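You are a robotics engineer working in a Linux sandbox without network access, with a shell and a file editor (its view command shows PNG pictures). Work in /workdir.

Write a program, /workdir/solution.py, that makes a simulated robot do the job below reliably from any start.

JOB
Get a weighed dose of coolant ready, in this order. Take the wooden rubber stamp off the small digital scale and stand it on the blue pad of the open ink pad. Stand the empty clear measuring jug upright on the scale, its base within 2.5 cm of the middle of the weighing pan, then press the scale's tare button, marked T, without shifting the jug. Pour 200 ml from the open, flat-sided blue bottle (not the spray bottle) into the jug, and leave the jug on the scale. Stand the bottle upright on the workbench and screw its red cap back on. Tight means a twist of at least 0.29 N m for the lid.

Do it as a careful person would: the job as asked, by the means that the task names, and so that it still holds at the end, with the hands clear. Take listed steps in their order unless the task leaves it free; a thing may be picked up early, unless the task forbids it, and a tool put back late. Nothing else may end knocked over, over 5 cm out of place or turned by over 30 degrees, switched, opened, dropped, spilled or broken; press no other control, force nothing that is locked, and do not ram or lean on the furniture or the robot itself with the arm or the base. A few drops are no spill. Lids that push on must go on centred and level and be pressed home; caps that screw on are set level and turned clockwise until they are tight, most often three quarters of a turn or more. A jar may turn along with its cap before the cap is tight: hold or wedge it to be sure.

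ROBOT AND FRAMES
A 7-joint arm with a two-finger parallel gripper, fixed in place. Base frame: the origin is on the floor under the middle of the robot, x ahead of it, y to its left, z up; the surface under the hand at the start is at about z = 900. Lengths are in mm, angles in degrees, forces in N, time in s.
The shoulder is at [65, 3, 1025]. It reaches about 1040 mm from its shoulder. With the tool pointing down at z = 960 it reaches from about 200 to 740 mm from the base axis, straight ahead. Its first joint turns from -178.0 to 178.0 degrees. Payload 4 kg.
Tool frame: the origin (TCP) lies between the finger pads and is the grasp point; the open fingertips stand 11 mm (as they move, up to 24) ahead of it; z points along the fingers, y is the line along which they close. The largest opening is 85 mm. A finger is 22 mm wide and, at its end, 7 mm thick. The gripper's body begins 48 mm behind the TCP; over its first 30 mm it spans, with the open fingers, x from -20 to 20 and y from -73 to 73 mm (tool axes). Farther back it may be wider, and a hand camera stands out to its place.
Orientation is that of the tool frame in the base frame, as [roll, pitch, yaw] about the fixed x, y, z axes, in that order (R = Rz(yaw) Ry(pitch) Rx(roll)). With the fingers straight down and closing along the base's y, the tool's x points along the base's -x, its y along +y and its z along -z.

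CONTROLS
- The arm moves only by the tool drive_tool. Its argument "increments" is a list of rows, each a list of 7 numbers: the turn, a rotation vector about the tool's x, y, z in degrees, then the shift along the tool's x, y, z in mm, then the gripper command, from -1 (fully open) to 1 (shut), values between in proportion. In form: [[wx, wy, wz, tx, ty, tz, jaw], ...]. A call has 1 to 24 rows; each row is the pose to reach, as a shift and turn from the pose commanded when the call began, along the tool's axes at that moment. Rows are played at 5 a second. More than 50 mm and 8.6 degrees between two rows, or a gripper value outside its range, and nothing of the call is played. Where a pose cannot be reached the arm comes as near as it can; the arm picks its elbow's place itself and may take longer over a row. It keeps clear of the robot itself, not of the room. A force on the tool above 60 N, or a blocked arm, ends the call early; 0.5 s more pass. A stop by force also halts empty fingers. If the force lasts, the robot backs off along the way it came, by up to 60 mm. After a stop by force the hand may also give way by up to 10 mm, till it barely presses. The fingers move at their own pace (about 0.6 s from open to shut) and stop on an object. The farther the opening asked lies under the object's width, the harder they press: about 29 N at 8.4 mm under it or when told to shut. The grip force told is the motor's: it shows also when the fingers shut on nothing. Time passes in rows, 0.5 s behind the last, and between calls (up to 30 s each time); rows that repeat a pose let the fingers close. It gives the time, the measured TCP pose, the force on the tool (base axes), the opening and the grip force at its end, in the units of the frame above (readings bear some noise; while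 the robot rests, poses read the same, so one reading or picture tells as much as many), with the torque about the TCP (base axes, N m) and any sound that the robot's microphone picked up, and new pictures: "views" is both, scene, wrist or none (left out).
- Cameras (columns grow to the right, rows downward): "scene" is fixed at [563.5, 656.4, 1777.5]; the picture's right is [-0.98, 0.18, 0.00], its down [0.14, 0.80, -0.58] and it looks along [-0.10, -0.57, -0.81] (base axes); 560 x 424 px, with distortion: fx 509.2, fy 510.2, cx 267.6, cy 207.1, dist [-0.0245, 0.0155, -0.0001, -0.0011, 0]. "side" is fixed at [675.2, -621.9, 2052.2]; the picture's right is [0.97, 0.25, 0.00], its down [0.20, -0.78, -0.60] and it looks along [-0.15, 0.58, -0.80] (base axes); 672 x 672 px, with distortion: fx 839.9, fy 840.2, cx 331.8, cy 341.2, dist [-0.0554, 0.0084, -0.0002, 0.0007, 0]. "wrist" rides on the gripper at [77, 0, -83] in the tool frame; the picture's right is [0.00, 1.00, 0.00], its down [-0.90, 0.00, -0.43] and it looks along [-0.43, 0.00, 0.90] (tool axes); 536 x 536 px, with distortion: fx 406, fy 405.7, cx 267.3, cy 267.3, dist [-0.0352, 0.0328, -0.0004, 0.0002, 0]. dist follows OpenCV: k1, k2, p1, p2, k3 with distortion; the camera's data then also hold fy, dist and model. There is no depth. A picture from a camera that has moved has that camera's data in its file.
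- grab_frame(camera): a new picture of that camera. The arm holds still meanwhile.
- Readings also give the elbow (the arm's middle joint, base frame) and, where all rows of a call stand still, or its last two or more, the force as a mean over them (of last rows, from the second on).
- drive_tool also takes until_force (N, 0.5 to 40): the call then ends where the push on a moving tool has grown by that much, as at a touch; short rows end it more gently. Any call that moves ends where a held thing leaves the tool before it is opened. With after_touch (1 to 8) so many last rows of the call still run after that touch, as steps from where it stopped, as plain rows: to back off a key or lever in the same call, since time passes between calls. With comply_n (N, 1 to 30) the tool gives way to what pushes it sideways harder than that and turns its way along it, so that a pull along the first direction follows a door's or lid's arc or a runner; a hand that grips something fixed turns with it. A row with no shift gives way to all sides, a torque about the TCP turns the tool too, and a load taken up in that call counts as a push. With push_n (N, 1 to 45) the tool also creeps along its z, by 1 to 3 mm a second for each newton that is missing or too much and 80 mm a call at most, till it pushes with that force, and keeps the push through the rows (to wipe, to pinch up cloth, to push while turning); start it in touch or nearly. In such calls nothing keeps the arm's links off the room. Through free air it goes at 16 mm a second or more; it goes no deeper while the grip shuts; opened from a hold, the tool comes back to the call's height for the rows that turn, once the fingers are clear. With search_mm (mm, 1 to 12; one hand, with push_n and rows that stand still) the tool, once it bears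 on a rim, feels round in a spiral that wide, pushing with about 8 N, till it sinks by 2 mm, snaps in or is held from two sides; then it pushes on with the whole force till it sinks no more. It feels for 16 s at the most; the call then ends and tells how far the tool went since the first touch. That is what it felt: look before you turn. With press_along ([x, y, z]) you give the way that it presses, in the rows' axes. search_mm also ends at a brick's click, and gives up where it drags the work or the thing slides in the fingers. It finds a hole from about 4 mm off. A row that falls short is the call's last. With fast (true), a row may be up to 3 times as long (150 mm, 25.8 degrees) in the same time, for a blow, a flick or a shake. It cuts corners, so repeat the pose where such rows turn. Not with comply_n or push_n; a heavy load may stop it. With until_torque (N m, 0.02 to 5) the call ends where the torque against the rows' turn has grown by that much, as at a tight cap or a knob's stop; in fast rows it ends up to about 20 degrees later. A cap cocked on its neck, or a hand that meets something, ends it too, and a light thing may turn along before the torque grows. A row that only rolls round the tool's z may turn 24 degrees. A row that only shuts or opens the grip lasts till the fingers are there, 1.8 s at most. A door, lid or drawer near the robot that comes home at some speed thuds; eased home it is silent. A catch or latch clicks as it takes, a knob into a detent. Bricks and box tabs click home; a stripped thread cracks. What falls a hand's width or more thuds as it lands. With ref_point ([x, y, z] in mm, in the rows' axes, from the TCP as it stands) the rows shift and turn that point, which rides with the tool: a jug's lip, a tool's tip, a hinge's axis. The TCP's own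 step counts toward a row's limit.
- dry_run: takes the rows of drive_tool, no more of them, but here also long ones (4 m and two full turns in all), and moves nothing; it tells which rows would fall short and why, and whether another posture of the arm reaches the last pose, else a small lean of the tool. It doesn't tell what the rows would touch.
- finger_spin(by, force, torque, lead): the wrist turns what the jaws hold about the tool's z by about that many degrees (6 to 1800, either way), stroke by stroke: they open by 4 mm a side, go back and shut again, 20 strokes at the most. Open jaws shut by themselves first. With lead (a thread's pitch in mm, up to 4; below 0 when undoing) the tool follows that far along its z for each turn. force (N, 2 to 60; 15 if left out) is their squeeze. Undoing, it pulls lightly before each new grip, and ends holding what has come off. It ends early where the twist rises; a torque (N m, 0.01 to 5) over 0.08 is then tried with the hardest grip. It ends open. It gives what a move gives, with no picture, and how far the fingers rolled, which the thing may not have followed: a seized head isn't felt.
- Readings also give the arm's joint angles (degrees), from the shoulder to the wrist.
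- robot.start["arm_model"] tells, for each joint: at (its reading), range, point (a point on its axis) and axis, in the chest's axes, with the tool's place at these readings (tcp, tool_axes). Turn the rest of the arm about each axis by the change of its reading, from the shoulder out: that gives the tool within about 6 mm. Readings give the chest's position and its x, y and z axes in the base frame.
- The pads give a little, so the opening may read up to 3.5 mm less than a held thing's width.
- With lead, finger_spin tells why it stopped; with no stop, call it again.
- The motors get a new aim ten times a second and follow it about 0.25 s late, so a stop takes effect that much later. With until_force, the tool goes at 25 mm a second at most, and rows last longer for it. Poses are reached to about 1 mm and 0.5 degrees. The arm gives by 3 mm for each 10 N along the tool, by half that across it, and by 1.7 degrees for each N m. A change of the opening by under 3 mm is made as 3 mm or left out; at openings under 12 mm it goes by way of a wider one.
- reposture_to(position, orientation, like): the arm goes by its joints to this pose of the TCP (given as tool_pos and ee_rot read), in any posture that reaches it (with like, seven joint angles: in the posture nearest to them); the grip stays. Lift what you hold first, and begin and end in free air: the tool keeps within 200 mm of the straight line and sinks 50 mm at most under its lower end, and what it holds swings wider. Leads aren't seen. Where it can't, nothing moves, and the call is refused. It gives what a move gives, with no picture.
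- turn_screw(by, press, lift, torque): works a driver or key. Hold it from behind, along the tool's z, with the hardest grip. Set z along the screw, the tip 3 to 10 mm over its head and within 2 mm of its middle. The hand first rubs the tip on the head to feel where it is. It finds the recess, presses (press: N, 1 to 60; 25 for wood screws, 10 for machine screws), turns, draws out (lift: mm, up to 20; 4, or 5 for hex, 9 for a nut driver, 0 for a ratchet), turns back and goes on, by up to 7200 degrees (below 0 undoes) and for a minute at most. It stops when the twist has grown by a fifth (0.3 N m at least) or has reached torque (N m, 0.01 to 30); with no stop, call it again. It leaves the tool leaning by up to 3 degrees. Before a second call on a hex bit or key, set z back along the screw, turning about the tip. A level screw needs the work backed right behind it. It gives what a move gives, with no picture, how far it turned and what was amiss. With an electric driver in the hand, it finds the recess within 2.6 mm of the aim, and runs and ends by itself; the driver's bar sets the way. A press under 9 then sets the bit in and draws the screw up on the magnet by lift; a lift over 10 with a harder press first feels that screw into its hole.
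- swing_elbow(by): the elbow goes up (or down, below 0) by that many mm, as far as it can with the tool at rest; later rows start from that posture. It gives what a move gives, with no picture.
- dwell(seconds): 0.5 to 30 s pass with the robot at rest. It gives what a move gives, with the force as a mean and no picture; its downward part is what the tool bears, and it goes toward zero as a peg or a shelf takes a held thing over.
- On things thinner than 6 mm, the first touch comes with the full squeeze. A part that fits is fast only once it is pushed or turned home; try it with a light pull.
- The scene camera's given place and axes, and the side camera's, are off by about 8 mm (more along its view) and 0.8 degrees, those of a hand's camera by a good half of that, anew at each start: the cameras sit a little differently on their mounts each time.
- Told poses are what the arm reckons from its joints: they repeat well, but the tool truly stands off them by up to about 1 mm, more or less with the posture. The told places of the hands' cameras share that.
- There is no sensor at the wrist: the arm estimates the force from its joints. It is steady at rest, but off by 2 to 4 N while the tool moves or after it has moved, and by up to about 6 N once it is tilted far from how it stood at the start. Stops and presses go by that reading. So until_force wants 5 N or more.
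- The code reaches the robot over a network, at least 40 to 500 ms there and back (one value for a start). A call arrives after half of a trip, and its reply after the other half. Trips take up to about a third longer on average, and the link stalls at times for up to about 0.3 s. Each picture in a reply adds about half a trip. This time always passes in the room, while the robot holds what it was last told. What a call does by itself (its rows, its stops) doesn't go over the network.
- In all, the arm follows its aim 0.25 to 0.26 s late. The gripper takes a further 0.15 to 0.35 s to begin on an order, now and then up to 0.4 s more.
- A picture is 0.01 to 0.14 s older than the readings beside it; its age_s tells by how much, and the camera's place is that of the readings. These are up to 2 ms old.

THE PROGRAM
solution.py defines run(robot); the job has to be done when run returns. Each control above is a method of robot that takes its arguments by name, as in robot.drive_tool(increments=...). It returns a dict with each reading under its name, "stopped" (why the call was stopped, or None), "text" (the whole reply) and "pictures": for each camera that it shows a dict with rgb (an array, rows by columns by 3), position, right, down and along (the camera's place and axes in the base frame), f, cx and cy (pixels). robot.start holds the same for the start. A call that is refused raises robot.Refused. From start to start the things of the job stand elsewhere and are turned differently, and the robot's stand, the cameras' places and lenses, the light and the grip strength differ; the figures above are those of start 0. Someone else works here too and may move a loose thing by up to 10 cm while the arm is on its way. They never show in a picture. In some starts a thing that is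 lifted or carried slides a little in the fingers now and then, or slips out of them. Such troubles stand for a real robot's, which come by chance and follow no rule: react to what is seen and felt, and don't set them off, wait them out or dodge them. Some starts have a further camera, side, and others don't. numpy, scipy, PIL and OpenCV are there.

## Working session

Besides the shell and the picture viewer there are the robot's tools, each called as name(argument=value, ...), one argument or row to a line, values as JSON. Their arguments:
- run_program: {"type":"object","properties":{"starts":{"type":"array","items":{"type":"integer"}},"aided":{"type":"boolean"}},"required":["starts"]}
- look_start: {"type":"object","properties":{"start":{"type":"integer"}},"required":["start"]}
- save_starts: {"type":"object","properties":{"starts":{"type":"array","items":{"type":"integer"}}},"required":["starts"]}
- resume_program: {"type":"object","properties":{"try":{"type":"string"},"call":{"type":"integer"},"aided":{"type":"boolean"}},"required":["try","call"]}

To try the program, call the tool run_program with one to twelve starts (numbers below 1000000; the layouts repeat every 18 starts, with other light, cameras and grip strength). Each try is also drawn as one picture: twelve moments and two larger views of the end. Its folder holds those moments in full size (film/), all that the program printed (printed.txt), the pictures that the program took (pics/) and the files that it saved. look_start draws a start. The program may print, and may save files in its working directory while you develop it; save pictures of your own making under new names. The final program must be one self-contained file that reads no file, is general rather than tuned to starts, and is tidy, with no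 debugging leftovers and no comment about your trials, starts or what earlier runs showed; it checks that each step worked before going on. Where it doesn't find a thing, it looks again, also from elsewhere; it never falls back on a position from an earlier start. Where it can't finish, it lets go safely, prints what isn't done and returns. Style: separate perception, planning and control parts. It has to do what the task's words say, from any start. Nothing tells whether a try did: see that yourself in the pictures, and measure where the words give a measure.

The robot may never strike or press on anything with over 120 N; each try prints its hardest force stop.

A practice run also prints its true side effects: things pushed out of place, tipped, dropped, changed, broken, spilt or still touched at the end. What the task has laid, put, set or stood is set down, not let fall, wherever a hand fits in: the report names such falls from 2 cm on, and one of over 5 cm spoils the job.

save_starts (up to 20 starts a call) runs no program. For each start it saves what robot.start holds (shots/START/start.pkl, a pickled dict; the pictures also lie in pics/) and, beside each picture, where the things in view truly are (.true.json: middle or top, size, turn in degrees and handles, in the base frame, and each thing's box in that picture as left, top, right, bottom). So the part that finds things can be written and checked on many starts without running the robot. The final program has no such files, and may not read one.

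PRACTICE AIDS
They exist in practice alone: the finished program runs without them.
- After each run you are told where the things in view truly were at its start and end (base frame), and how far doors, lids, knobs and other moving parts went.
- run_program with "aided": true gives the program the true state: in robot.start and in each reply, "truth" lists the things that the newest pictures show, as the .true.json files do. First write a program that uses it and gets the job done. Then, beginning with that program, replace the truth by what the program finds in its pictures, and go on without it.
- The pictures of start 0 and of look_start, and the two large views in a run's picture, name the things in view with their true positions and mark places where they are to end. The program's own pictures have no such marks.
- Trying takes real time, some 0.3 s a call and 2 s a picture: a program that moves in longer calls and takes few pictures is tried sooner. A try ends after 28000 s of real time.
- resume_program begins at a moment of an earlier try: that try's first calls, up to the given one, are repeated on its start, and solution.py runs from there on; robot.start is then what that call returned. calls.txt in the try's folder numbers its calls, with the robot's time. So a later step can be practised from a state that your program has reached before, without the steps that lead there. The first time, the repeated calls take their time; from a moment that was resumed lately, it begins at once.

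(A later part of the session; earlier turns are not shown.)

run_program(
  starts=[1,2,3],
  aided=true,
)

```text
start 1: the program ran to its end; ended at 14 s after 3 calls; force stops 0; side effects: none; picture: runs/011_start1/film.png
truly, at the start (base frame, mm): rubber stamp middle [414.0, -20.0, 957.0], turned 0.0 degrees; ink top [833.0, -35.0, 914.0], turned 6.0 degrees; measuring jug middle [629.0, 142.0, 972.0], turned 0.0 degrees; bench scale pan top [414.0, -20.0, 918.0], turned -90.0 degrees; bench scale tare button middle [310.0, -75.0, 919.0], slid to -0.0 (shut 0.0, open 2.0); coolant bottle middle [307.0, 223.0, 1011.0], turned 94.0 degrees; workbench top top [596.0, 30.0, 900.0], turned -90.0 degrees; bench scale middle [396.0, -20.0, 909.0], turned -90.0 degrees; thick steel plate middle [376.0, -310.0, 901.0], turned 91.0 degrees
truly, at the end (base frame, mm): rubber stamp middle [414.0, -20.0, 957.0], turned 0.0 degrees; ink top [833.0, -35.0, 914.0], turned 6.0 degrees; measuring jug middle [629.0, 142.0, 972.0], turned 0.0 degrees; bench scale pan top [414.0, -20.0, 918.0], turned -90.0 degrees; bench scale tare button middle [310.0, -75.0, 919.0], slid to -0.0 (shut 0.0, open 2.0); coolant bottle middle [307.0, 223.0, 1011.0], turned 94.0 degrees; workbench top top [596.0, 30.0, 900.0], turned -90.0 degrees
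truly, parts that move: bench scale tare button slides from 0 (shut) to 2 (open) mm: -0 at the start, -0 to -0 on the way, -0 at the end
survey 0.0
Setback: the arm took another posture than planned.
Setback: the arm took another posture than planned.
Setback: the arm took another posture than planned.
Not done
calls 4 pictures 3 clock 13.5 real 16 cpu 0

start 2: the program ran to its end; ended at 15 s after 8 calls; force stops 0; side effects: none; picture: runs/011_start2/film.png
truly, at the start (base frame, mm): rubber stamp middle [208.0, -378.0, 957.0], turned -45.0 degrees; ink top [478.0, -458.0, 914.0], turned -8.0 degrees; measuring jug middle [684.0, -275.0, 972.0], turned -45.0 degrees; bench scale pan top [208.0, -378.0, 918.0], turned -135.0 degrees; bench scale tare button middle [96.0, -343.0, 919.0], slid to -0.0 (shut 0.0, open 2.0); coolant bottle middle [287.0, -205.0, 1011.0], turned 65.0 degrees; workbench top top [372.0, -471.0, 900.0], turned -135.0 degrees; bench scale middle [195.0, -365.0, 909.0], turned -135.0 degrees; thick steel plate middle [-24.0, -556.0, 901.0], turned 46.0 degrees
truly, at the end (base frame, mm): rubber stamp middle [208.0, -378.0, 957.0], turned -45.0 degrees; ink top [478.0, -458.0, 914.0], turned -8.0 degrees; measuring jug middle [684.0, -275.0, 972.0], turned -45.0 degrees; bench scale pan top [208.0, -378.0, 918.0], turned -135.0 degrees; bench scale tare button middle [96.0, -343.0, 919.0], slid to -0.0 (shut 0.0, open 2.0); coolant bottle middle [287.0, -205.0, 1011.0], turned 65.0 degrees; workbench top top [372.0, -471.0, 900.0], turned -135.0 degrees; press lever middle [754.0, 187.0, 1243.0], turned to -0.0 degrees (shut 0.0, open 80.0)
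truly, parts that move: bench scale tare button slides from 0 (shut) to 2 (open) mm: -0 at the start, -0 to -0 on the way, -0 at the end; press lever turns from 0 (shut) to 80 (open) degrees: -0 at the start, -0 to -0 on the way, -0 at the end
survey 0.0
Setback: the arm took another posture than planned.
Setback: the arm took another posture than planned.
Setback: the arm took another posture than planned.
Not done
calls 9 pictures 5 clock 15.4 real 25 cpu 0

start 3: the program ran to its end; ended at 5 s after 8 calls; force stops 0; side effects: none; picture: runs/011_start3/film.png
truly, at the start (base frame, mm): rubber stamp middle [414.0, 180.0, 957.0], turned 0.0 degrees; ink top [759.0, 164.0, 914.0], turned 5.0 degrees; measuring jug middle [632.0, 359.0, 972.0], turned 0.0 degrees; bench scale pan top [414.0, 180.0, 918.0], turned -90.0 degrees; bench scale tare button middle [310.0, 125.0, 919.0], slid to -0.0 (shut 0.0, open 2.0); coolant bottle middle [415.0, 361.0, 1011.0], turned 37.0 degrees; workbench top top [596.0, 230.0, 900.0], turned -90.0 degrees; lid middle [330.0, 520.0, 911.0], turned 0.0 degrees
truly, at the end (base frame, mm): rubber stamp middle [414.0, 180.0, 957.0], turned 0.0 degrees; ink top [759.0, 164.0, 914.0], turned 5.0 degrees; measuring jug middle [632.0, 359.0, 972.0], turned 0.0 degrees; bench scale pan top [414.0, 180.0, 918.0], turned -90.0 degrees; bench scale tare button middle [310.0, 125.0, 919.0], slid to -0.0 (shut 0.0, open 2.0); coolant bottle middle [415.0, 361.0, 1011.0], turned 37.0 degrees; workbench top top [596.0, 230.0, 900.0], turned -90.0 degrees
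truly, parts that move: bench scale tare button slides from 0 (shut) to 2 (open) mm: -0 at the start, -0 to -0 on the way, -0 at the end
survey 0.0
Setback: the arm refused a move (it found no way there; nothing moved).
Setback: the arm refused a move (it found no way there; nothing moved).
Setback: the arm refused a move (it found no way there; nothing moved).
Not done
calls 2 pictures 3 clock 3.0 real 6 cpu 0
```

```bash
cd /workdir && ls && ls runs && wc -l src/*.py dev/*.py && for s in 1 2 3; do echo == $s; cat runs/011_start$s/trace.txt | cut -c1-400 | head -30; done
```

```text
dev
pics
runs
shots
solution.py
src
start0
tmp
002_start0
003_start0
004_start0
005_start0
006_start0
007_start0
008_start0
009_start0
010_start0
011_start1
011_start2
011_start3
  134 src/00_head.py
  557 src/20_planning.py
  106 src/30_control.py
  238 src/40_job.py
   43 dev/ba.py
   48 dev/base0.py
   27 dev/cam0.py
   13 dev/crop.py
    8 dev/e1.py
   23 dev/e2.py
   28 dev/e3.py
   21 dev/e4.py
   17 dev/e5.py
   13 dev/e6.py
   50 dev/fake.py
   41 dev/kin0.py
   16 dev/mont.py
   26 dev/ovl.py
   49 dev/rec.py
    8 dev/snaps.py
   40 dev/stub.py
   13 dev/summ.py
   30 dev/tplan.py
   24 dev/truth.py
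   12 dev/weigh.py
   27 dev/world.py
 1612 total
== 1
0  0.0 start p[370.0, -68.7, 1256.0] F[0.0, 0.0, 0.0] Mz0.0 gap 85.2/0.1 q[33, 4, 51, 65, -3, 113, -163] 
1 dev_run/survey/look_round/travel/repose 9.0 repost p[409.9, -75.8, 1449.3] F[1.6, -0.3, -0.6] Mz0.18 gap 85.2/0.2 q[19, -1, 29, 37, 2, 109, -1] 
2 dev_run/survey/look_round/travel/repose 11.2 repost p[409.4, -74.4, 1449.7] F[0.7, -0.1, -1.0] Mz0.25 gap 85.2/0.1 q[19, -1, 29, 36, 2, 109, -1] 
3 dev_run/survey/look_round/travel/repose 13.5 repost p[410.2, -73.6, 1449.8] F[1.4, 0.5, -0.3] Mz0.13 gap 85.2/0.1 q[19, -1, 29, 36, 2, 110, 0] 
== 2
0  0.0 start p[132.1, -352.3, 1256.0] F[0.0, 0.0, 0.0] Mz0.0 gap 85.1/0.0 q[-68, 10, 15, 57, -3, 114, -99] 
1 dev_run/survey/look_round/travel/repose 5.7 repost p[183.8, -335.5, 1449.6] F[-0.4, -0.7, -1.0] Mz-0.03 gap 85.1/0.0 q[-64, 0, 6, 35, 0, 110, 0] 
2 dev_run/survey/look_round/repose 6.5 repost p[184.0, -335.5, 1449.5] F[-0.3, -0.7, -1.1] Mz-0.02 gap 85.1/0.1 q[-64, 0, 6, 35, 0, 110, 0] 
3 dev_run/survey/look_round/look       picture wrist
4 dev_run/survey/look_round/repose 8.8 repost p[354.7, -203.7, 1449.6] F[0.7, -1.4, 1.8] Mz0.0 gap 85.1/0.0 q[-44, 1, -10, 34, 1, 110, 0] 
5 dev_run/survey/look_round/look       picture wrist
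6 dev_run/survey/look_round/repose 11.6 repost p[417.3, 1.2, 1449.7] F[-0.2, -2.7, 1.0] Mz0.17 gap 85.1/0.0 q[-24, 1, -25, 34, 1, 110, 0] 
7 dev_run/survey/look_round/travel/repose 13.5 repost p[418.1, 2.2, 1449.6] F[0.2, -2.6, 0.0] Mz0.18 gap 85.1/0.0 q[-24, 1, -26, 34, 1, 110, 0] 
8 dev_run/survey/look_round/travel/repose 15.4 repost p[417.9, 3.4, 1449.2] F[-0.8, -2.1, -0.5] Mz0.12 gap 85.1/0.0 q[-24, 1, -25, 34, 1, 110, 0] 
== 3
0  0.0 start p[144.1, 347.4, 1255.9] F[0.0, 0.0, 0.0] Mz0.0 gap 85.1/0.2 q[77, 10, 1, 57, 0, 114, 104] 
REFUSED reposture_to it found no way there; nothing moved
REFUSED reposture_to it found no way there; nothing moved
1 dev_run/survey/look_round/travel/repose/repose/repose 3.0 repost p[156.3, 354.6, 1300.2] F[-0.1, -0.8, 0.1] Mz0.12 gap 85.1/0.1 q[77, 7, 3, 52, 0, 113, 78] 
REFUSED reposture_to it found no way there; nothing moved
REFUSED reposture_to it found no way there; nothing moved
REFUSED reposture_to it found no way there; nothing moved
REFUSED reposture_to it found no way there; nothing moved
REFUSED reposture_to it found no way there; nothing moved
```

```bash
cd /workdir && cat src/00_head.py src/30_control.py
```

```text
"""Weigh out a dose of coolant: clear the scale, tare a jug on it, pour, and cap the bottle.

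Lengths are in mm, angles in degrees, forces in N and time in s. A frame is a 4 x 4 matrix.
A thing's frame has its origin in the middle of its foot and its z axis along its height.

The parts of the program:
  geometry    frames and paths
  perception  finds the things in pictures and reads the scale
  planning    the arm's kinematics, clearances, grasps, routes and the pouring poses
  control     moves the arm, meters the dose and does the steps of the job
"""
import itertools
from collections import namedtuple

import cv2
import numpy as np
from numpy.linalg import inv, norm
from scipy.optimize import least_squares
from scipy.spatial.transform import Rotation

# ======================================================================================
# Geometry
# ======================================================================================

UP = np.array([0.0, 0.0, 1.0])
BENCH = 900.0

PAN_HEIGHT = 18.0                           # the scale's origin lies under the middle of its pan
BUTTON = np.array([-104.0, -55.0, 21.0])    # top of the tare button, on the scale
DISPLAY = np.array([-103.5, 1.5, 18.5])     # middle of the display, on the scale
PAD_HEIGHT = 14.0
KNOB_HEIGHT = 61.0                          # middle of the stamp's round knob
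JUG_HEIGHT, JUG_RADIUS = 145.0, 60.0        # its handle points along its x
NECK_HEIGHT, NECK_RADIUS = 210.0, 17.0      # the bottle's flat sides run along its x
CAP_SEAT = 207.5                            # the cap's foot, when set loosely on the neck


def unit(vectors):
    return vectors / np.maximum(norm(vectors, axis=-1, keepdims=True), 1e-9)


def shift(x=0.0, y=0.0, z=0.0):
    frame = np.eye(4)
    frame[:3, 3] = x, y, z
    return frame


def turn(axis, degrees):
    i, j = {"x": (1, 2), "y": (2, 0), "z": (0, 1)}[axis]
    cos, sin = np.cos(np.radians(degrees)), np.sin(np.radians(degrees))
    frame = np.eye(4)
    frame[i, i], frame[i, j], frame[j, i], frame[j, j] = cos, -sin, sin, cos
    return frame


def nudge(values):
    """The frame for a shift (three values) and a rotation vector (three more)."""
    frame = shift(*values[:3])
    frame[:3, :3] = cv2.Rodrigues(np.radians(np.asarray(values[3:], float)))[0]
    return frame


def standing(position, yaw):
    return shift(*position) @ turn("z", yaw)


def hand(yaw, lean=0.0):
    """Fingers down with the camera on the side of `yaw`; `lean` swings the fingers that way."""
    return turn("z", yaw) @ turn("y", -lean) @ turn("x", 180)


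def apply(frames, points):
    """Points (n, 3) or one point, carried by one frame or by a stack of frames."""
    points = np.asarray(points, float)
    origin = frames[..., :3, 3] if points.ndim == 1 else frames[..., None, :3, 3]
    return points @ np.swapaxes(frames[..., :3, :3], -1, -2) + origin


def bearing(vector):
    return np.degrees(np.arctan2(vector[1], vector[0]))


def yaw_of(frame):
    return bearing(frame[:, 0])


def tilt_of(frame):
    return np.degrees(np.arccos(np.clip(frame[2, 2], -1, 1)))


def wrap(degrees, period=360.0):
    return (degrees + period / 2) % period - period / 2


def apart(a, b):
    """The distance and the angle between two frames."""
    cos = (np.trace(a[:3, :3].T @ b[:3, :3]) - 1) / 2
    return norm(a[:3, 3] - b[:3, 3]), np.degrees(np.arccos(np.clip(cos, -1, 1)))


def blend(a, b, shares):
    """The frames that lie these shares of the straight way from a to b."""
    shares = np.asarray(shares, float)[:, None]
    twist = Rotation.from_matrix(a[:3, :3].T @ b[:3, :3]).as_rotvec()
    frames = np.tile(np.eye(4), (len(shares), 1, 1))
    frames[:, :3, :3] = a[:3, :3] @ Rotation.from_rotvec(shares * twist).as_matrix()
    frames[:, :3, 3] = a[:3, 3] + shares * (b[:3, 3] - a[:3, 3])
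    return frames


def fill_path(keys, mm=25.0, degrees=7.0, eased=False):
    """The frames from key to key in steps of about this size, the first key included."""
    path = [keys[0][None]]
    for a, b in zip(keys, keys[1:]):
        distance, angle = apart(a, b)
        steps = max(distance / mm, angle / degrees)
        count = max(1, int(np.ceil(max(steps, 2 * np.sqrt(steps)) if eased else steps)))
        shares = np.arange(1, count + 1) / count
        path.append(blend(a, b, shares ** 2 * (3 - 2 * shares) if eased else shares))
    return np.concatenate(path)


def slab(length, width, corner, z, at=(0.0, 0.0), count=28):
    """Points round a level rectangle with rounded corners."""
    angles = (np.arange(count) + 0.5) * 2 * np.pi / count
    way = np.column_stack([np.cos(angles), np.sin(angles)])
    flat = np.sign(way) * (np.array([length, width]) / 2 - corner) + corner * way + at
    return np.column_stack([flat, np.full(count, float(z))])


def ring(radius, z, at=(0.0, 0.0), count=28):
    return slab(2 * radius, 2 * radius, radius, z, at, count)


# ======================================================================================
# Control
# ======================================================================================

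class Setback(Exception):
    """Something went wrong that a new attempt at the step may mend."""


def need(value, trouble):
    if value is None or value is False or value is np.False_:
        raise Setback(trouble)
    return value


class Arm:
    """The robot's controls in terms of frames, with the latest readings."""

    MOST_ROWS = 24

    def __init__(self, robot, kinematics):
        self.robot, self.kinematics = robot, kinematics
        self.jaw = -1.0
        self._note(robot.start)

    def _note(self, reply):
        self.tool = shift(*reply["tool_pos"])
        self.tool[:3, :3] = Rotation.from_euler("xyz", reply["ee_rot"], degrees=True).as_matrix()
        self.joints = np.array(reply["joint angles"], float)
        self.gap, self.squeeze = reply["finger_gap"], reply["finger_force"]
        self.force, self.moment = np.array(reply["wrist_force"]), np.array(reply["moment"])
        self.clock, self.stopped, self.text = reply["clock"], reply.get("stopped"), reply.get("text", "")
        self.pictures = reply.get("pictures", {})

    def picture(self, camera):
        return self.robot.grab_frame(camera=camera)["pictures"][camera]

    def wait(self, seconds):
        self._note(self.robot.dwell(seconds=seconds))

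    def drive(self, path, **options):
        """Play the frames of a path as the rows of one call."""
        steps = inv(self.tool) @ np.array(path)
        turns = Rotation.from_matrix(steps[:, :3, :3]).as_rotvec(degrees=True)
        self._play(np.column_stack([turns, steps[:, :3, 3]]), **options)

    def _play(self, rows, **options):
        increments = [[*map(float, row), self.jaw] for row in rows]
        self._note(self.robot.drive_tool(increments=increments, **options))

    def move(self, *keys, pace=1.0):
        """Go through these frames along straight lines, easing in and out of each."""
        keys = list(keys)
        while keys:
            rows = []
            while keys:
                here = rows[-1] if rows else self.tool
                leg = fill_path([here, keys[0]], 31 * pace, 5.4 * pace, eased=True)[1:]
                if len(leg) > self.MOST_ROWS:
                    keys.insert(0, blend(here, keys[0], [0.5])[0])
                elif len(rows) + len(leg) > self.MOST_ROWS:
                    break
                else:
                    rows.extend(leg)
                    keys.pop(0)
            self.drive(rows)
            distance, angle = apart(self.tool, rows[-1])
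            need(not self.stopped, f"the arm was stopped ({self.stopped})")
            need(distance < 10 and angle < 4, "the arm fell short of its way")

    def feel(self, key, force, mm=5.0, **options):
        """Go straight toward a frame, and tell whether the hand touched something first."""
        distance, _ = apart(self.tool, key)
        self.drive(fill_path([self.tool, key], max(mm, distance / 23.5), 5)[1:], until_force=force, **options)
        return self.stopped is not None

    def roll(self, degrees, step, **options):
        """Turn about the tool's own axis; clockwise from above for a hand that points down."""
        angles = np.linspace(0, degrees, 1 + int(np.clip(np.ceil(abs(degrees) / step), 1, self.MOST_ROWS)))[1:]
        self._play([[0, 0, angle, 0, 0, 0] for angle in angles], **options)

    def hold_still(self, rows, **options):
        self._play(np.zeros((rows, 6)), **options)

    def grip(self, opening):
        jaw = float(1 - 2 * opening / OPEN)
        if jaw != self.jaw:
            self.jaw = jaw
            self.hold_still(2)

    def repose(self, joints, hop=60.0):
        """Go to a posture along a straight line in the joints."""
        start = self.joints
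        count = max(1, int(np.ceil(np.abs(joints - start)[:6].max() / hop)))
        for posture in np.linspace(start, joints, count + 1)[1:]:
            tool = self.kinematics.forward(posture)[0]
            angles = Rotation.from_matrix(tool[:3, :3]).as_euler("xyz", degrees=True)
            try:
                self._note(self.robot.reposture_to(position=tool[:3, 3].tolist(), orientation=angles.tolist(),
                                                   like=posture.tolist()))
            except self.robot.Refused as refusal:
                need(hop > 10, f"the arm refused a move ({refusal})")
                return self.repose(joints, min(hop, np.abs(joints - start)[:6].max()) / 2)
            need(not self.stopped, f"the arm was stopped ({self.stopped})")
            need(np.abs(self.joints - posture).max() < 25, "the arm took another posture than planned")
```

```bash
cd /workdir && cat src/40_job.py
```

```text
class Job:
    """The steps of the job. Each looks before it acts, checks its result and can be done anew."""

    def __init__(self, robot):
        self.kinematics = Kinematics(robot.start["chest position"])
        self.arm = Arm(robot, self.kinematics)
        self.eyes = Eyes()
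        self.fixed_cameras = [name for name in robot.start["pictures"] if name != "wrist"]
        self.places = {}            # the frame of each thing, as last seen
        self.doubtful = set()       # things that may not be there any more
        self.planner = Planner(self.kinematics, self.places)
        self.held = None            # the name of the thing in the hand
        self.trail = []             # frames of the tool, by which a held thing came
        self.way_in = []            # frames of the tool, by which the hand came up to a thing

    # ---- looking

    def look(self):
        return self.eyes.hand_view(self.arm.picture("wrist"), self.arm.tool, self.arm.gap)

    def travel(self, posture, spheres=None, **options):
        spheres = hand_spheres(self.arm.gap) if spheres is None else spheres
        route = self.planner.route(self.arm.joints, posture, spheres, **options)
        for stop in need(route, "there is no free way for the arm"):
            self.arm.repose(stop)

    def look_round(self):
        heading = np.clip(self.kinematics.bearing_to(self.arm.tool[:3, 3]), -70, 70)
        self.travel(self.kinematics.overview(heading), floor=BENCH + 450)
        views = []
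        for heading in np.linspace(70, -70, 5) * (1 if heading > 0 else -1):
            self.arm.repose(self.kinematics.overview(heading))
            views.append(self.look())
        return views

    def look_at(self, name, distance, swing=0.0, height=40.0):
        point = apply(self.places[name], (0, 0, height))
        posture = self.planner.viewpoint(point, self.arm.joints, distance, swing, (name, "stamp"))
        self.travel(need(posture, f"there is no view of the {name}"))
        return self.look()

    def survey(self):
        self.arm.grip(OPEN)
        views = self.look_round()
        self.places.update(self.eyes.find_all(views))
        views += [self.look_at("scale", 400, swing) for swing in (-55, 55)]
        self.eyes.calibrate(views)
        self.places.update(self.eyes.find_all(views))

    def confirm(self, name, slack=12.0, view=None):
        """Check in a new picture that a thing is still in its place, and note just where."""
        found = self.eyes.fit(name, [view or self.look()], self.places[name])
        self.doubtful.add(name)
        need(found, f"the {name} is no longer where it was")
        distance, angle = apart(found, self.places[name])
        self.places[name] = found
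        need(distance < slack and angle < slack, f"the {name} has moved")
        self.doubtful.discard(name)

    def locate(self, name):
        views = []
        for distance, swing in ((420, 0), (450, 50), (450, -50)):
            views.append(self.look_at(name, distance, swing))
            found = self.eyes.find(name, views, self.places[name])
            if found is not None:
                self.places[name] = found
                self.doubtful.discard(name)
                return
        raise Setback(f"the {name} is not to be seen")

    # ---- handling

    def come_up(self, name, plan):
        """Bring the hand before a thing, looking at each stop that the thing is still there."""
        self.arm.grip(plan.opening)
        self.travel(plan.posture)
        for number, lead in enumerate(plan.lead):
            if number:
                self.arm.move(self.places[name] @ lead)
            self.way_in.append(self.arm.tool)
            self.confirm(name)

    def check_hold(self, width):
        need(abs(self.arm.gap - width) < 4.5, f"the {self.held} is not in the fingers as it should be")

    def take(self, name, plan):
        self.come_up(name, plan)
        self.doubtful.add(name)
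        need(not self.arm.feel(self.places[name] @ plan.grip, 9), f"the hand met something at the {name}")
        self.arm.grip(0)
        self.held, self.trail = name, [self.arm.tool]
        self.check_hold(plan.width)

    def carry(self, keys, width, pace=0.8):
        for key in keys:
            self.arm.move(key, pace=pace)
            self.trail.append(self.arm.tool)
            self.check_hold(width)

    def set_down(self, tool, opening):
        """Lower the held thing till it stands, with the tool about at this frame, and let go."""
        self.arm.move(shift(z=min(28, self.arm.tool[2, 3] - tool[2, 3])) @ tool, pace=0.8)
        need(self.arm.feel(shift(z=-14) @ tool, 5, 2.5), f"the {self.held} found nothing to stand on")
        self.release(opening)

    def release(self, opening):
        self.arm.grip(opening)
        self.held, self.trail = None, []

    def back_out(self):
        way, self.way_in = self.way_in[::-1], []
        self.arm.move(*way)

    def transfer(self, name, plan, onto=None):
        """Move a thing by a plan, and see where it stands then."""
        self.take(name, plan)
        self.carry(plan.way[:-1] @ plan.grip, plan.width)
        goal = plan.way[-1]
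        if onto:
            on_it = inv(self.places[onto]) @ goal
            self.confirm(onto)
            goal = self.places[onto] @ on_it
        self.set_down(goal @ plan.grip, plan.opening)
        self.places[name] = goal
        self.way_in = [self.arm.tool @ shift(z=-RETREAT)]
        self.back_out()
        self.confirm(name)

    def recover(self):
        """Put back what is held, and bring the hand into the open."""
        if self.held and self.arm.gap < 2.5:
            self.way_in = [shift(z=30) @ self.arm.tool @ shift(z=-RETREAT)]
            self.release(50)
        elif self.held:
            if len(self.trail) > 1:
                self.arm.move(*self.trail[:0:-1], pace=0.8)
                self.set_down(self.trail[0], min(OPEN, self.arm.gap + 32))
            self.release(min(OPEN, self.arm.gap + 32))
        self.back_out()
        self.arm.grip(OPEN)

    # ---- the steps

    def move_stamp(self):
        if not stamp_is_on_pad(self.places):
            self.transfer("stamp", need(self.planner.stamp_to_pad(self.arm.joints), "the pad is out of reach"), "pad")
            need(stamp_is_on_pad(self.places), "the stamp is not squarely on the pad")

    def move_jug(self):
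        if not jug_is_on_pan(self.places):
            self.transfer("jug", need(self.planner.jug_to_scale(self.arm.joints), "the jug is out of reach"), "scale")
            need(jug_is_on_pan(self.places), "the jug is not in the middle of the pan")

    def tare(self):
        plan = need(self.planner.press(self.arm.joints), "the tare button is out of reach")
        self.come_up("scale", plan)
        need(self.arm.feel(self.places["scale"] @ plan.grip @ shift(z=9), 6, 2.5), "the fingers missed the button")
        self.back_out()
        self.arm.grip(OPEN)
        self.look()

    def pour(self):
        pour = self.planner.pour()
        if pour is None:
            plan = self.planner.restand_bottle(self.eyes.is_bare, self.arm.joints)
            self.transfer("bottle", need(plan, "there is no room to take the bottle"))
            pour = need(self.planner.pour(), "there is no room to take the bottle")
        self.places["bottle"] = pour.bottle
        self.take("bottle", pour.plan)
        self.carry(pour.plan.way @ BODY_GRIP, BODY_WIDTH, pace=0.6)
        self.look()
        came_by = [self.arm.joints]
        for stop in pour.route:
            self.arm.repose(stop)
            came_by.append(self.arm.joints)
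        self.look()
        arc = PourArc(self.places["scale"], self.places["jug"], BODY_GRIP, pour.side)
        self.dose(arc, pour)
        for stop in came_by[::-1]:
            self.arm.repose(stop)
        self.set_down(self.trail[0], OPEN)
        self.back_out()
        self.confirm("bottle")

    def put_cap_on(self):
        plan = need(self.planner.lift_cap(self.arm.joints), "the cap is out of reach")
        self.take("cap", plan)
        self.carry(plan.way @ plan.grip, plan.width)
        self.travel(need(self.planner.capping_posture(42), "the neck is out of reach"), laden_spheres("cap", plan.grip, plan.width), ignore=("cap",))
        self.confirm("bottle")
        seat = standing(apply(self.places["bottle"], (0, 0, CAP_SEAT + 29)), 0) @ hand(yaw_of(self.arm.tool))
        self.arm.move(shift(z=22) @ seat)
        self.look()
        need(self.arm.feel(shift(z=-8) @ seat, 6, 2.0), "the cap missed the neck")
        self.look()
        push = float(0.88 * self.arm.squeeze)
        self.arm.hold_still(3, push_n=push)
        for _ in range(4):
            self.arm.roll(80, 12, push_n=push, until_torque=0.33)
            self.look()
            if self.arm.stopped:
                break
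        self.arm.roll(20, 5, push_n=push)
        self.look()
        self.arm.drive([self.arm.tool @ shift(z=-0.3 * push)])
        self.release(OPEN)
        self.way_in = [self.arm.tool @ shift(z=-45)]
        self.back_out()
        self.look()

    def attempt(self, step, tries=5):
        for _ in range(tries):
            try:
                for name in sorted(self.doubtful):
                    self.locate(name)
                step()
                return True
            except Setback as setback:
                print(f"Setback: {setback}.")
                self.recover()
        return False


def stamp_is_on_pad(places):
    foot = apply(inv(places["pad"]) @ places["stamp"], slab(62, 32, 1, 0))
    return bool((np.abs(foot[:, :2]) < (47, 28)).all())


def jug_is_on_pan(places):
    return bool(norm((places["jug"] - places["scale"])[:2, 3]) < 13)


def run(robot):
    job = Job(robot)
    for step in (job.survey, job.move_stamp, job.move_jug, job.tare, job.pour, job.put_cap_on):
        if not job.attempt(step):
            print("Not done", step.__name__)
            return
```

```bash
cd /workdir && sed -n 1,300p src/20_planning.py
```

```text
# ======================================================================================
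# Planning
# ======================================================================================

# The room that each thing takes up: boxes (low corner, high corner, radius of the upright
# edges) in the thing's frame. The frame of the sheet folder lies under its red grip and also
# carries what is built in with it: the press, the cabinet and the wall.
SOLIDS = {
    "scale": [((-128, -85, 0), (92, 85, 19), 15)],
    "stamp": [((-31, -16, 0), (31, 16, 25), 2), ((-17, -17, 25), (17, 17, 78), 17)],
    "pad": [((-55, -108, 0), (55, 108, 16), 2)],
    "jug": [((-55, -55, 0), (55, 55, 70), 55), ((-61, -61, 70), (61, 61, 146), 61),
            ((-74, -15, 120), (-50, 15, 146), 10), ((50, -10, 25), (101, 10, 135), 2)],
    "bottle": [((-59, -29, 0), (59, 29, 165), 12), ((-48, -26, 165), (48, 26, 185), 15),
               ((-32, -23, 185), (32, 23, 200), 20), ((-18, -18, 200), (18, 18, 223), 18)],
    "cap": [((-20, -20, 0), (20, 20, 22), 20)],
    "spray": [((-50, -50, 0), (50, 50, 160), 50), ((-75, -75, 160), (75, 75, 250), 75)],
    "folder": [((178, -140, 0), (332, 140, 97), 2), ((143, -112, 60), (178, 112, 85), 2),
               ((-14, -87, 30), (14, 87, 58), 2), ((0, -87, 35), (148, -73, 66), 2),
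               ((0, 73, 35), (148, 87, 66), 2),
               ((273, -115, 90), (323, 115, 205), 2), ((318, -58, 165), (398, 58, 195), 2),
               ((13, 260, 0), (273, 415, 45), 2), ((58, 280, 0), (263, 380, 260), 2),
               ((103, 275, 200), (148, 315, 490), 2), ((493, 50, 0), (654, 460, 330), 2),
               ((654, -1500, 0), (900, 600, 1500), 2)],
}
ROBOT_SOLIDS = [((-900, 148, 700), (-21, 216, 1800), 34)]     # the stand's mast, and no way round it

WRIST_CAMERA = shift(77, 0, -83) @ turn("y", -25.46) @ turn("z", 90)
OPEN = 85.0
HOVER = 110.0           # how far before a grasp the hand stops to look
RETREAT = 80.0
ROOM = 22.0             # clearance sought on the way
CAP_GRIP = 29.0         # height of the tool's origin over the foot of the held cap
BODY_GRIP = shift(-14.5, 0, 92) @ hand(0, 82)       # so deep that the palm backs the bottle
BODY_LEAD = np.array([shift(-70, 0, 290) @ hand(0, 58), shift(-40, 0, 215) @ hand(0, 80),
                      shift(-30, 0, 100) @ hand(0, 82)])
SAFE_TILT, FIRST_TILT, LAST_TILT = 25.0, 50.0, 95.0

WIDTHS = {"stamp": 31.5, "jug": 6.0, "bottle": 34.0, "cap": 39.5}      # at knob, rim, neck and cap
BODY_WIDTH = 57.0

Plan = namedtuple("Plan", "posture opening width grip lead way")
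Pour = namedtuple("Pour", "bottle plan route side last_tilt")


class Kinematics:
    """The seven-joint arm. All methods work on stacks of postures."""

    UPPER, FORE, HAND = 420.76, 314.34, 309.5
    LINKS = np.array([[0, 0, 0], [0, -5.38, 0], [0, -6.4, 210.38], [0, 6.38, 210.38],
                      [0, 6.4, 208.44], [0, 0.2, 105.9], [0, 0.15, 167.5], [0, 0, 142.0]])
    AXES = ((2, 1), (1, 1), (2, -1), (1, 1), (2, -1), (1, 1), (2, -1))      # axis and sense
    LOW = np.array([-175, -126, -175, 2, -175, -117, -175.0])
    HIGH = np.array([175, 126, 175, 145, 175, 117, 175.0])
    ELBOW_SWINGS = np.radians(np.arange(-84, 85, 14.0))

    def __init__(self, chest):
        self.shoulder = np.asarray(chest, float) + [60, 0, 0]

    def forward(self, joints):
        """The tool's frame, a point on each joint's axis, and the axes."""
        angles = np.radians(joints)
        stack = angles.shape[:-1]
        basis = np.tile(np.eye(3), stack + (1, 1))
        point, points, axes = self.shoulder, [], []
        for joint, (axis, sense) in enumerate(self.AXES):
            point = point + basis @ self.LINKS[joint]
            points.append(point)
            axes.append(sense * basis[..., axis])
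            cos, sin = np.cos(angles[..., joint, None]), sense * np.sin(angles[..., joint, None])
            i, j = (axis + 1) % 3, (axis + 2) % 3
            basis[..., i], basis[..., j] = (cos * basis[..., i] + sin * basis[..., j],
                                            cos * basis[..., j] - sin * basis[..., i])
        tool = np.tile(np.eye(4), stack + (1, 1))
        tool[..., :3, :3] = basis * [-1, -1, 1]
        tool[..., :3, 3] = point + basis @ self.LINKS[7]
        return tool, np.stack(points, -2), np.stack(axes, -2)

    def postures(self, tools):
        """For each tool frame a choice of postures that reach it; NaN where it is too far."""
        wrist = (tools[..., :3, 3] - self.HAND * tools[..., :3, 2] - self.shoulder)[..., None, :]
        far, out = norm(wrist, axis=-1, keepdims=True), unit(wrist)
        with np.errstate(invalid="ignore"):
            bend = np.arccos((far ** 2 - self.UPPER ** 2 - self.FORE ** 2) / (2 * self.UPPER * self.FORE))
            rise = np.arccos((far ** 2 + self.UPPER ** 2 - self.FORE ** 2) / (2 * far * self.UPPER))
        above = unit(UP - out * out[..., 2:])
        swings = self.ELBOW_SWINGS[:, None]
        toward_elbow = above * np.cos(swings) + np.cross(out, above) * np.sin(swings)
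        hinge = np.cross(toward_elbow, out)

        def link(angle):
            along = out * np.cos(angle) + toward_elbow * np.sin(angle)
            return np.stack([np.cross(hinge, along), hinge, along], -1)

        def zyz(m, flip):
            return (np.arctan2(flip * m[..., 1, 2], flip * m[..., 0, 2]),
                    flip * np.arccos(np.clip(m[..., 2, 2], -1, 1)),
                    np.arctan2(flip * m[..., 2, 1], -flip * m[..., 2, 0]))

        upper = link(rise)
        rest = np.swapaxes(link(rise - bend), -1, -2) @ (tools[..., None, :3, :3] * [-1, -1, 1])
        found = []
        for shoulder_flip, wrist_flip in itertools.product((1, -1), repeat=2):
            (q1, q2, q3), (q5, q6, q7) = zyz(upper, shoulder_flip), zyz(rest, wrist_flip)
            found.append(np.stack([q1, q2, -q3, bend[..., 0] + 0 * q1, -q5, q6, -q7], -1))
        return np.degrees(np.concatenate(found, -2))

    def slack(self, joints):
        """How far a posture is from the joints' stops and from the arm's full stretch."""
        slack = np.minimum(joints - self.LOW, self.HIGH - joints).min(-1)
        return np.nan_to_num(np.minimum(slack, 0.7 * (joints[..., 3] - 14)), nan=-99.0)

    def track(self, joints, path):
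        """The postures that the drive takes along a path, and whether it keeps to the path."""
        lever, trace = 300.0, []
        keeps = np.ones(len(joints), bool)
        for goal in path:
            before = joints
            for _ in range(2):
                tool, points, axes = self.forward(joints)
                twist = np.cross(tool[:, :3, :3], goal[:3, :3], axisa=1, axisb=0).sum(1) / 2
                error = np.hstack([goal[:3, 3] - tool[:, :3, 3], lever * twist])
                effect = np.concatenate([np.cross(axes, tool[:, None, :3, 3] - points), lever * axes], 2)
                gram = np.swapaxes(effect, 1, 2) @ effect + 60 * np.eye(6)
                joints = joints + np.degrees(effect @ np.linalg.solve(gram, error[..., None]))[..., 0]
            keeps &= (norm(error, axis=1) < 12) & (np.abs(joints - before).max(1) < 18)
            trace.append(joints)
        return np.stack(trace, 1), keeps

    def bearing_to(self, point):
        return bearing(point[:3] - self.shoulder)

    @staticmethod
    def overview(heading):
        """The hand high above everything, its camera looking down."""
        return np.array([heading, 0, 0, 35, 0, 110, 0.0])


def hand_spheres(opening):
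    """Spheres (x, y, z, radius) in the tool's frame that enclose the hand."""
    pad, tip = opening / 2 + 2, np.interp(opening, [0, 40, 60, 85], [24, 22, 18, 11])
    paired = [(0, pad, tip - 9, 11), (0, pad + 3, tip - 27, 14), (0, pad + 10, tip - 52, 22),
              (0, pad / 2 + 27, -68, 24), (56, 24, -156, 27)]
    single = [(0, 0, -72, 26), (-36, 0, -104, 26), (82, 0, -102, 23), (55, 0, -115, 20),
              (0, 0, -310, 60)] + [(0, 0, z, 43) for z in range(-125, -280, -36)]
    return np.array(single + [(x, side * y, z, r) for x, y, z, r in paired for side in (1, -1)], float)


def skin(name):
    """Points all over a thing, in its frame."""
    points = []
    for low, high, corner in SOLIDS[name]:
        size, middle = np.subtract(high, low), np.add(high, low) / 2
        count = 16 if corner > 30 else 8 if corner > 5 else 4
        for z in np.linspace(low[2], high[2], 2 + int(size[2] // 60)):
            points.append(slab(size[0], size[1], corner, z, middle[:2], count))
            if size[0] - 2 * corner > 60:
                points.append([[middle[0], low[1], z], [middle[0], high[1], z]])
    return np.vstack(points)


def laden_spheres(name, grip, width):
    """Spheres in the tool's frame that enclose the hand and the thing in it."""
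    return np.vstack([hand_spheres(width), np.pad(apply(inv(grip), skin(name)), ((0, 0), (0, 1)))])


def stays_clear(room, wanted):
    """Whether clearances along a path reach what is wanted, but for tight places at its ends."""
    steps = np.arange(len(room))
    near_ends = np.minimum(room[0] + 2 * steps, room[-1] + 2 * steps[::-1]) - 4
    return bool((room >= np.minimum(wanted, near_ends)).all())


def lead_in(grip):
    """Where the hand stops to look on its way into a grip."""
    return [grip @ shift(z=-HOVER), grip @ shift(z=-45)]


def at_height(frame, z):
    return shift(z=z - frame[2, 3]) @ frame


class PourArc:
    """The frames of the bottle as it tips with its lip over the jug.

    The held bottle hides all of the hand camera's picture but the upper corners. So as it tips
    it also swings about its lip, to keep the scale's display in the corner given by `side`.
    """

    def __init__(self, scale, jug, grip, side):
        self.rim = apply(jug, (0, 0, JUG_HEIGHT))
        digits = apply(scale, DISPLAY + [0, 5, 0])
        self.tilts = np.arange(FIRST_TILT, LAST_TILT + 1, 5.0)
        angles, swings = np.array([yaw_of(scale) - 110 * side, 15.0 * side]), []
        for tilt in self.tilts:
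            corner = np.array([0.57 * side, np.interp(tilt, [50, 60, 95], [-0.36, -0.42, -0.54])])

            def miss(candidate):
                seen = apply(inv(self._frame(tilt, *candidate) @ grip @ WRIST_CAMERA), digits)
                return seen[:2] / seen[2] - corner

            angles = least_squares(miss, angles).x
            swings.append(angles)
        self.swings = np.array(swings)

    def _frame(self, tilt, heading, roll):
        behind = np.interp(tilt, [25, 45], [70, 15])
        above = np.interp(tilt, [25, 45, 60, 90], [135, 112, 88, 58])
        return (standing(self.rim, heading) @ shift(-behind, 0, above) @ turn("y", tilt)
                @ shift(-NECK_RADIUS, 0, -218) @ turn("z", roll))

    def frame(self, tilt, swung_as_at=None):
        swung = max(tilt, 1.6 * FIRST_TILT - 0.6 * tilt - 3) if swung_as_at is None else swung_as_at
        return self._frame(tilt, *(np.interp(swung, self.tilts, column) for column in self.swings.T))

    def frames(self, first, last):
        return [self.frame(tilt) for tilt in np.linspace(first, last, 2 + int(abs(last - first) // 6))]


class Planner:
    """Chooses grasps and ways among the things in `places`, which the caller keeps up to date."""

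    def __init__(self, kinematics, places):
        self.kinematics = kinematics
        self.places = places

    # ---- clearances

    def room(self, centres, radii, ignore=()):
        """The least clearance in each set (last axis but one) of spheres."""
        least = np.full(centres.shape[:-1], 150.0)
        things = [(frame, SOLIDS[name]) for name, frame in self.places.items() if name not in ignore]
        for frame, boxes in things + [(np.eye(4), ROBOT_SOLIDS)]:
            x, y, z = np.moveaxis(apply(inv(frame), centres), -1, 0)
            for low, high, corner in boxes:
                over = np.maximum(low[2] - z, z - high[2])
                ahead = np.maximum(low[0] - x, x - high[0])
                aside = np.maximum(low[1] - y, y - high[1])
                near = np.maximum(np.maximum(ahead, aside), over) < least
                ahead, aside, over = ahead[near] + corner, aside[near] + corner, over[near]
                level = self._box_distance(ahead, aside) - corner
                least[near] = np.minimum(least[near], self._box_distance(level, over))
        return (least - radii).min(-1)

    @staticmethod
    def _box_distance(a, b):
        return np.hypot(np.maximum(a, 0), np.maximum(b, 0)) + np.minimum(np.maximum(a, b), 0)

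    def sweep(self, frames, spheres, ignore=()):
        return self.room(apply(frames, spheres[:, :3]), spheres[:, 3], ignore)

    def arm_room(self, joints, ignore=()):
        """The clearance of the arm's links from the room, and of the hand from the arm."""
        tool, points, _ = self.kinematics.forward(joints)
        shoulder, elbow, wrist = (points[..., i, None, :] for i in (1, 3, 5))
        shares = np.linspace(0, 1, 6)[:, None]
        upper, fore = shoulder + shares * (elbow - shoulder), elbow + shares * (wrist - elbow)
        links = np.concatenate([upper, fore], -2)
        trunk = np.concatenate([upper, shoulder - 70 * UP, shoulder - 140 * UP], -2)
        spheres = hand_spheres(OPEN / 2)
        gaps = norm(apply(tool, spheres[:, :3])[..., None, :, :] - trunk[..., None, :], axis=-1)
        own = (gaps - spheres[:, 3]).min((-1, -2)) - 55
        return np.minimum.reduce([self.room(links, 52.0, ignore), links[..., 2].min(-1) - 52 - BENCH, own])

    # ---- postures and free travel

    def _follow(self, postures, keys, ignore):
        """Of these postures, those that get along the keys: their traces, and their least slack."""
        trace, keeps = self.kinematics.track(postures, fill_path(keys))
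        slack = self.kinematics.slack(trace).min(1)
        good = keeps & (slack > 2)
        if good.any():
            good[good] = self.arm_room(trace[good, ::2], ignore).min(1) > 15
        return trace[good], slack[good]

    def can_follow(self, joints, keys, ignore=()):
        return len(self._follow(joints[None], keys, ignore)[0]) > 0

    def _traces(self, keys, ignore):
        """All the ways in which the arm gets along the keys, and the merit of each."""
        choice = self.kinematics.postures(keys[0])
        traces, slack = self._follow(choice[self.kinematics.slack(choice) > 2], keys, ignore)
        elbow_height = self.kinematics.forward(traces[:, 0])[1][:, 3, 2]
        return traces, np.minimum(slack, 20) + 0.03 * elbow_height - 0.06 * np.abs(traces[:, 0, 2])

    def posture_for(self, keys, joints, ignore=()):
        """The best posture in which to begin a path of the tool, or None."""
        traces, merit = self._traces(keys, ignore)
        return traces[np.argmax(merit - 0.04 * norm(traces[:, 0] - joints, axis=1)), 0] if len(traces) else None

    def _route_faults(self, stops, spheres, ignore, upright, floor):
        """By how much each of some routes fails in clearance, joint range or uprightness."""
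        shares = np.linspace(0, 1, int(np.clip(np.abs(np.diff(stops, axis=1)[..., :6]).max() / 4, 6, 30)))
        trace = np.concatenate([stops[:, [i]] + shares[:, None] * (stops[:, [i + 1]] - stops[:, [i]])
                                for i in range(stops.shape[1] - 1)], 1)
        tools = self.kinematics.forward(trace)[0]
        centres = apply(tools, spheres[:, :3])
        over_clutter = (centres[..., 2] - spheres[:, 3]).min(-1) - floor
        measures = [(np.minimum(self.room(centres, spheres[:, 3], ignore), over_clutter), 2 * ROOM),
                    (self.arm_room(trace, ignore), ROOM), (self.kinematics.slack(trace), 4)]
```

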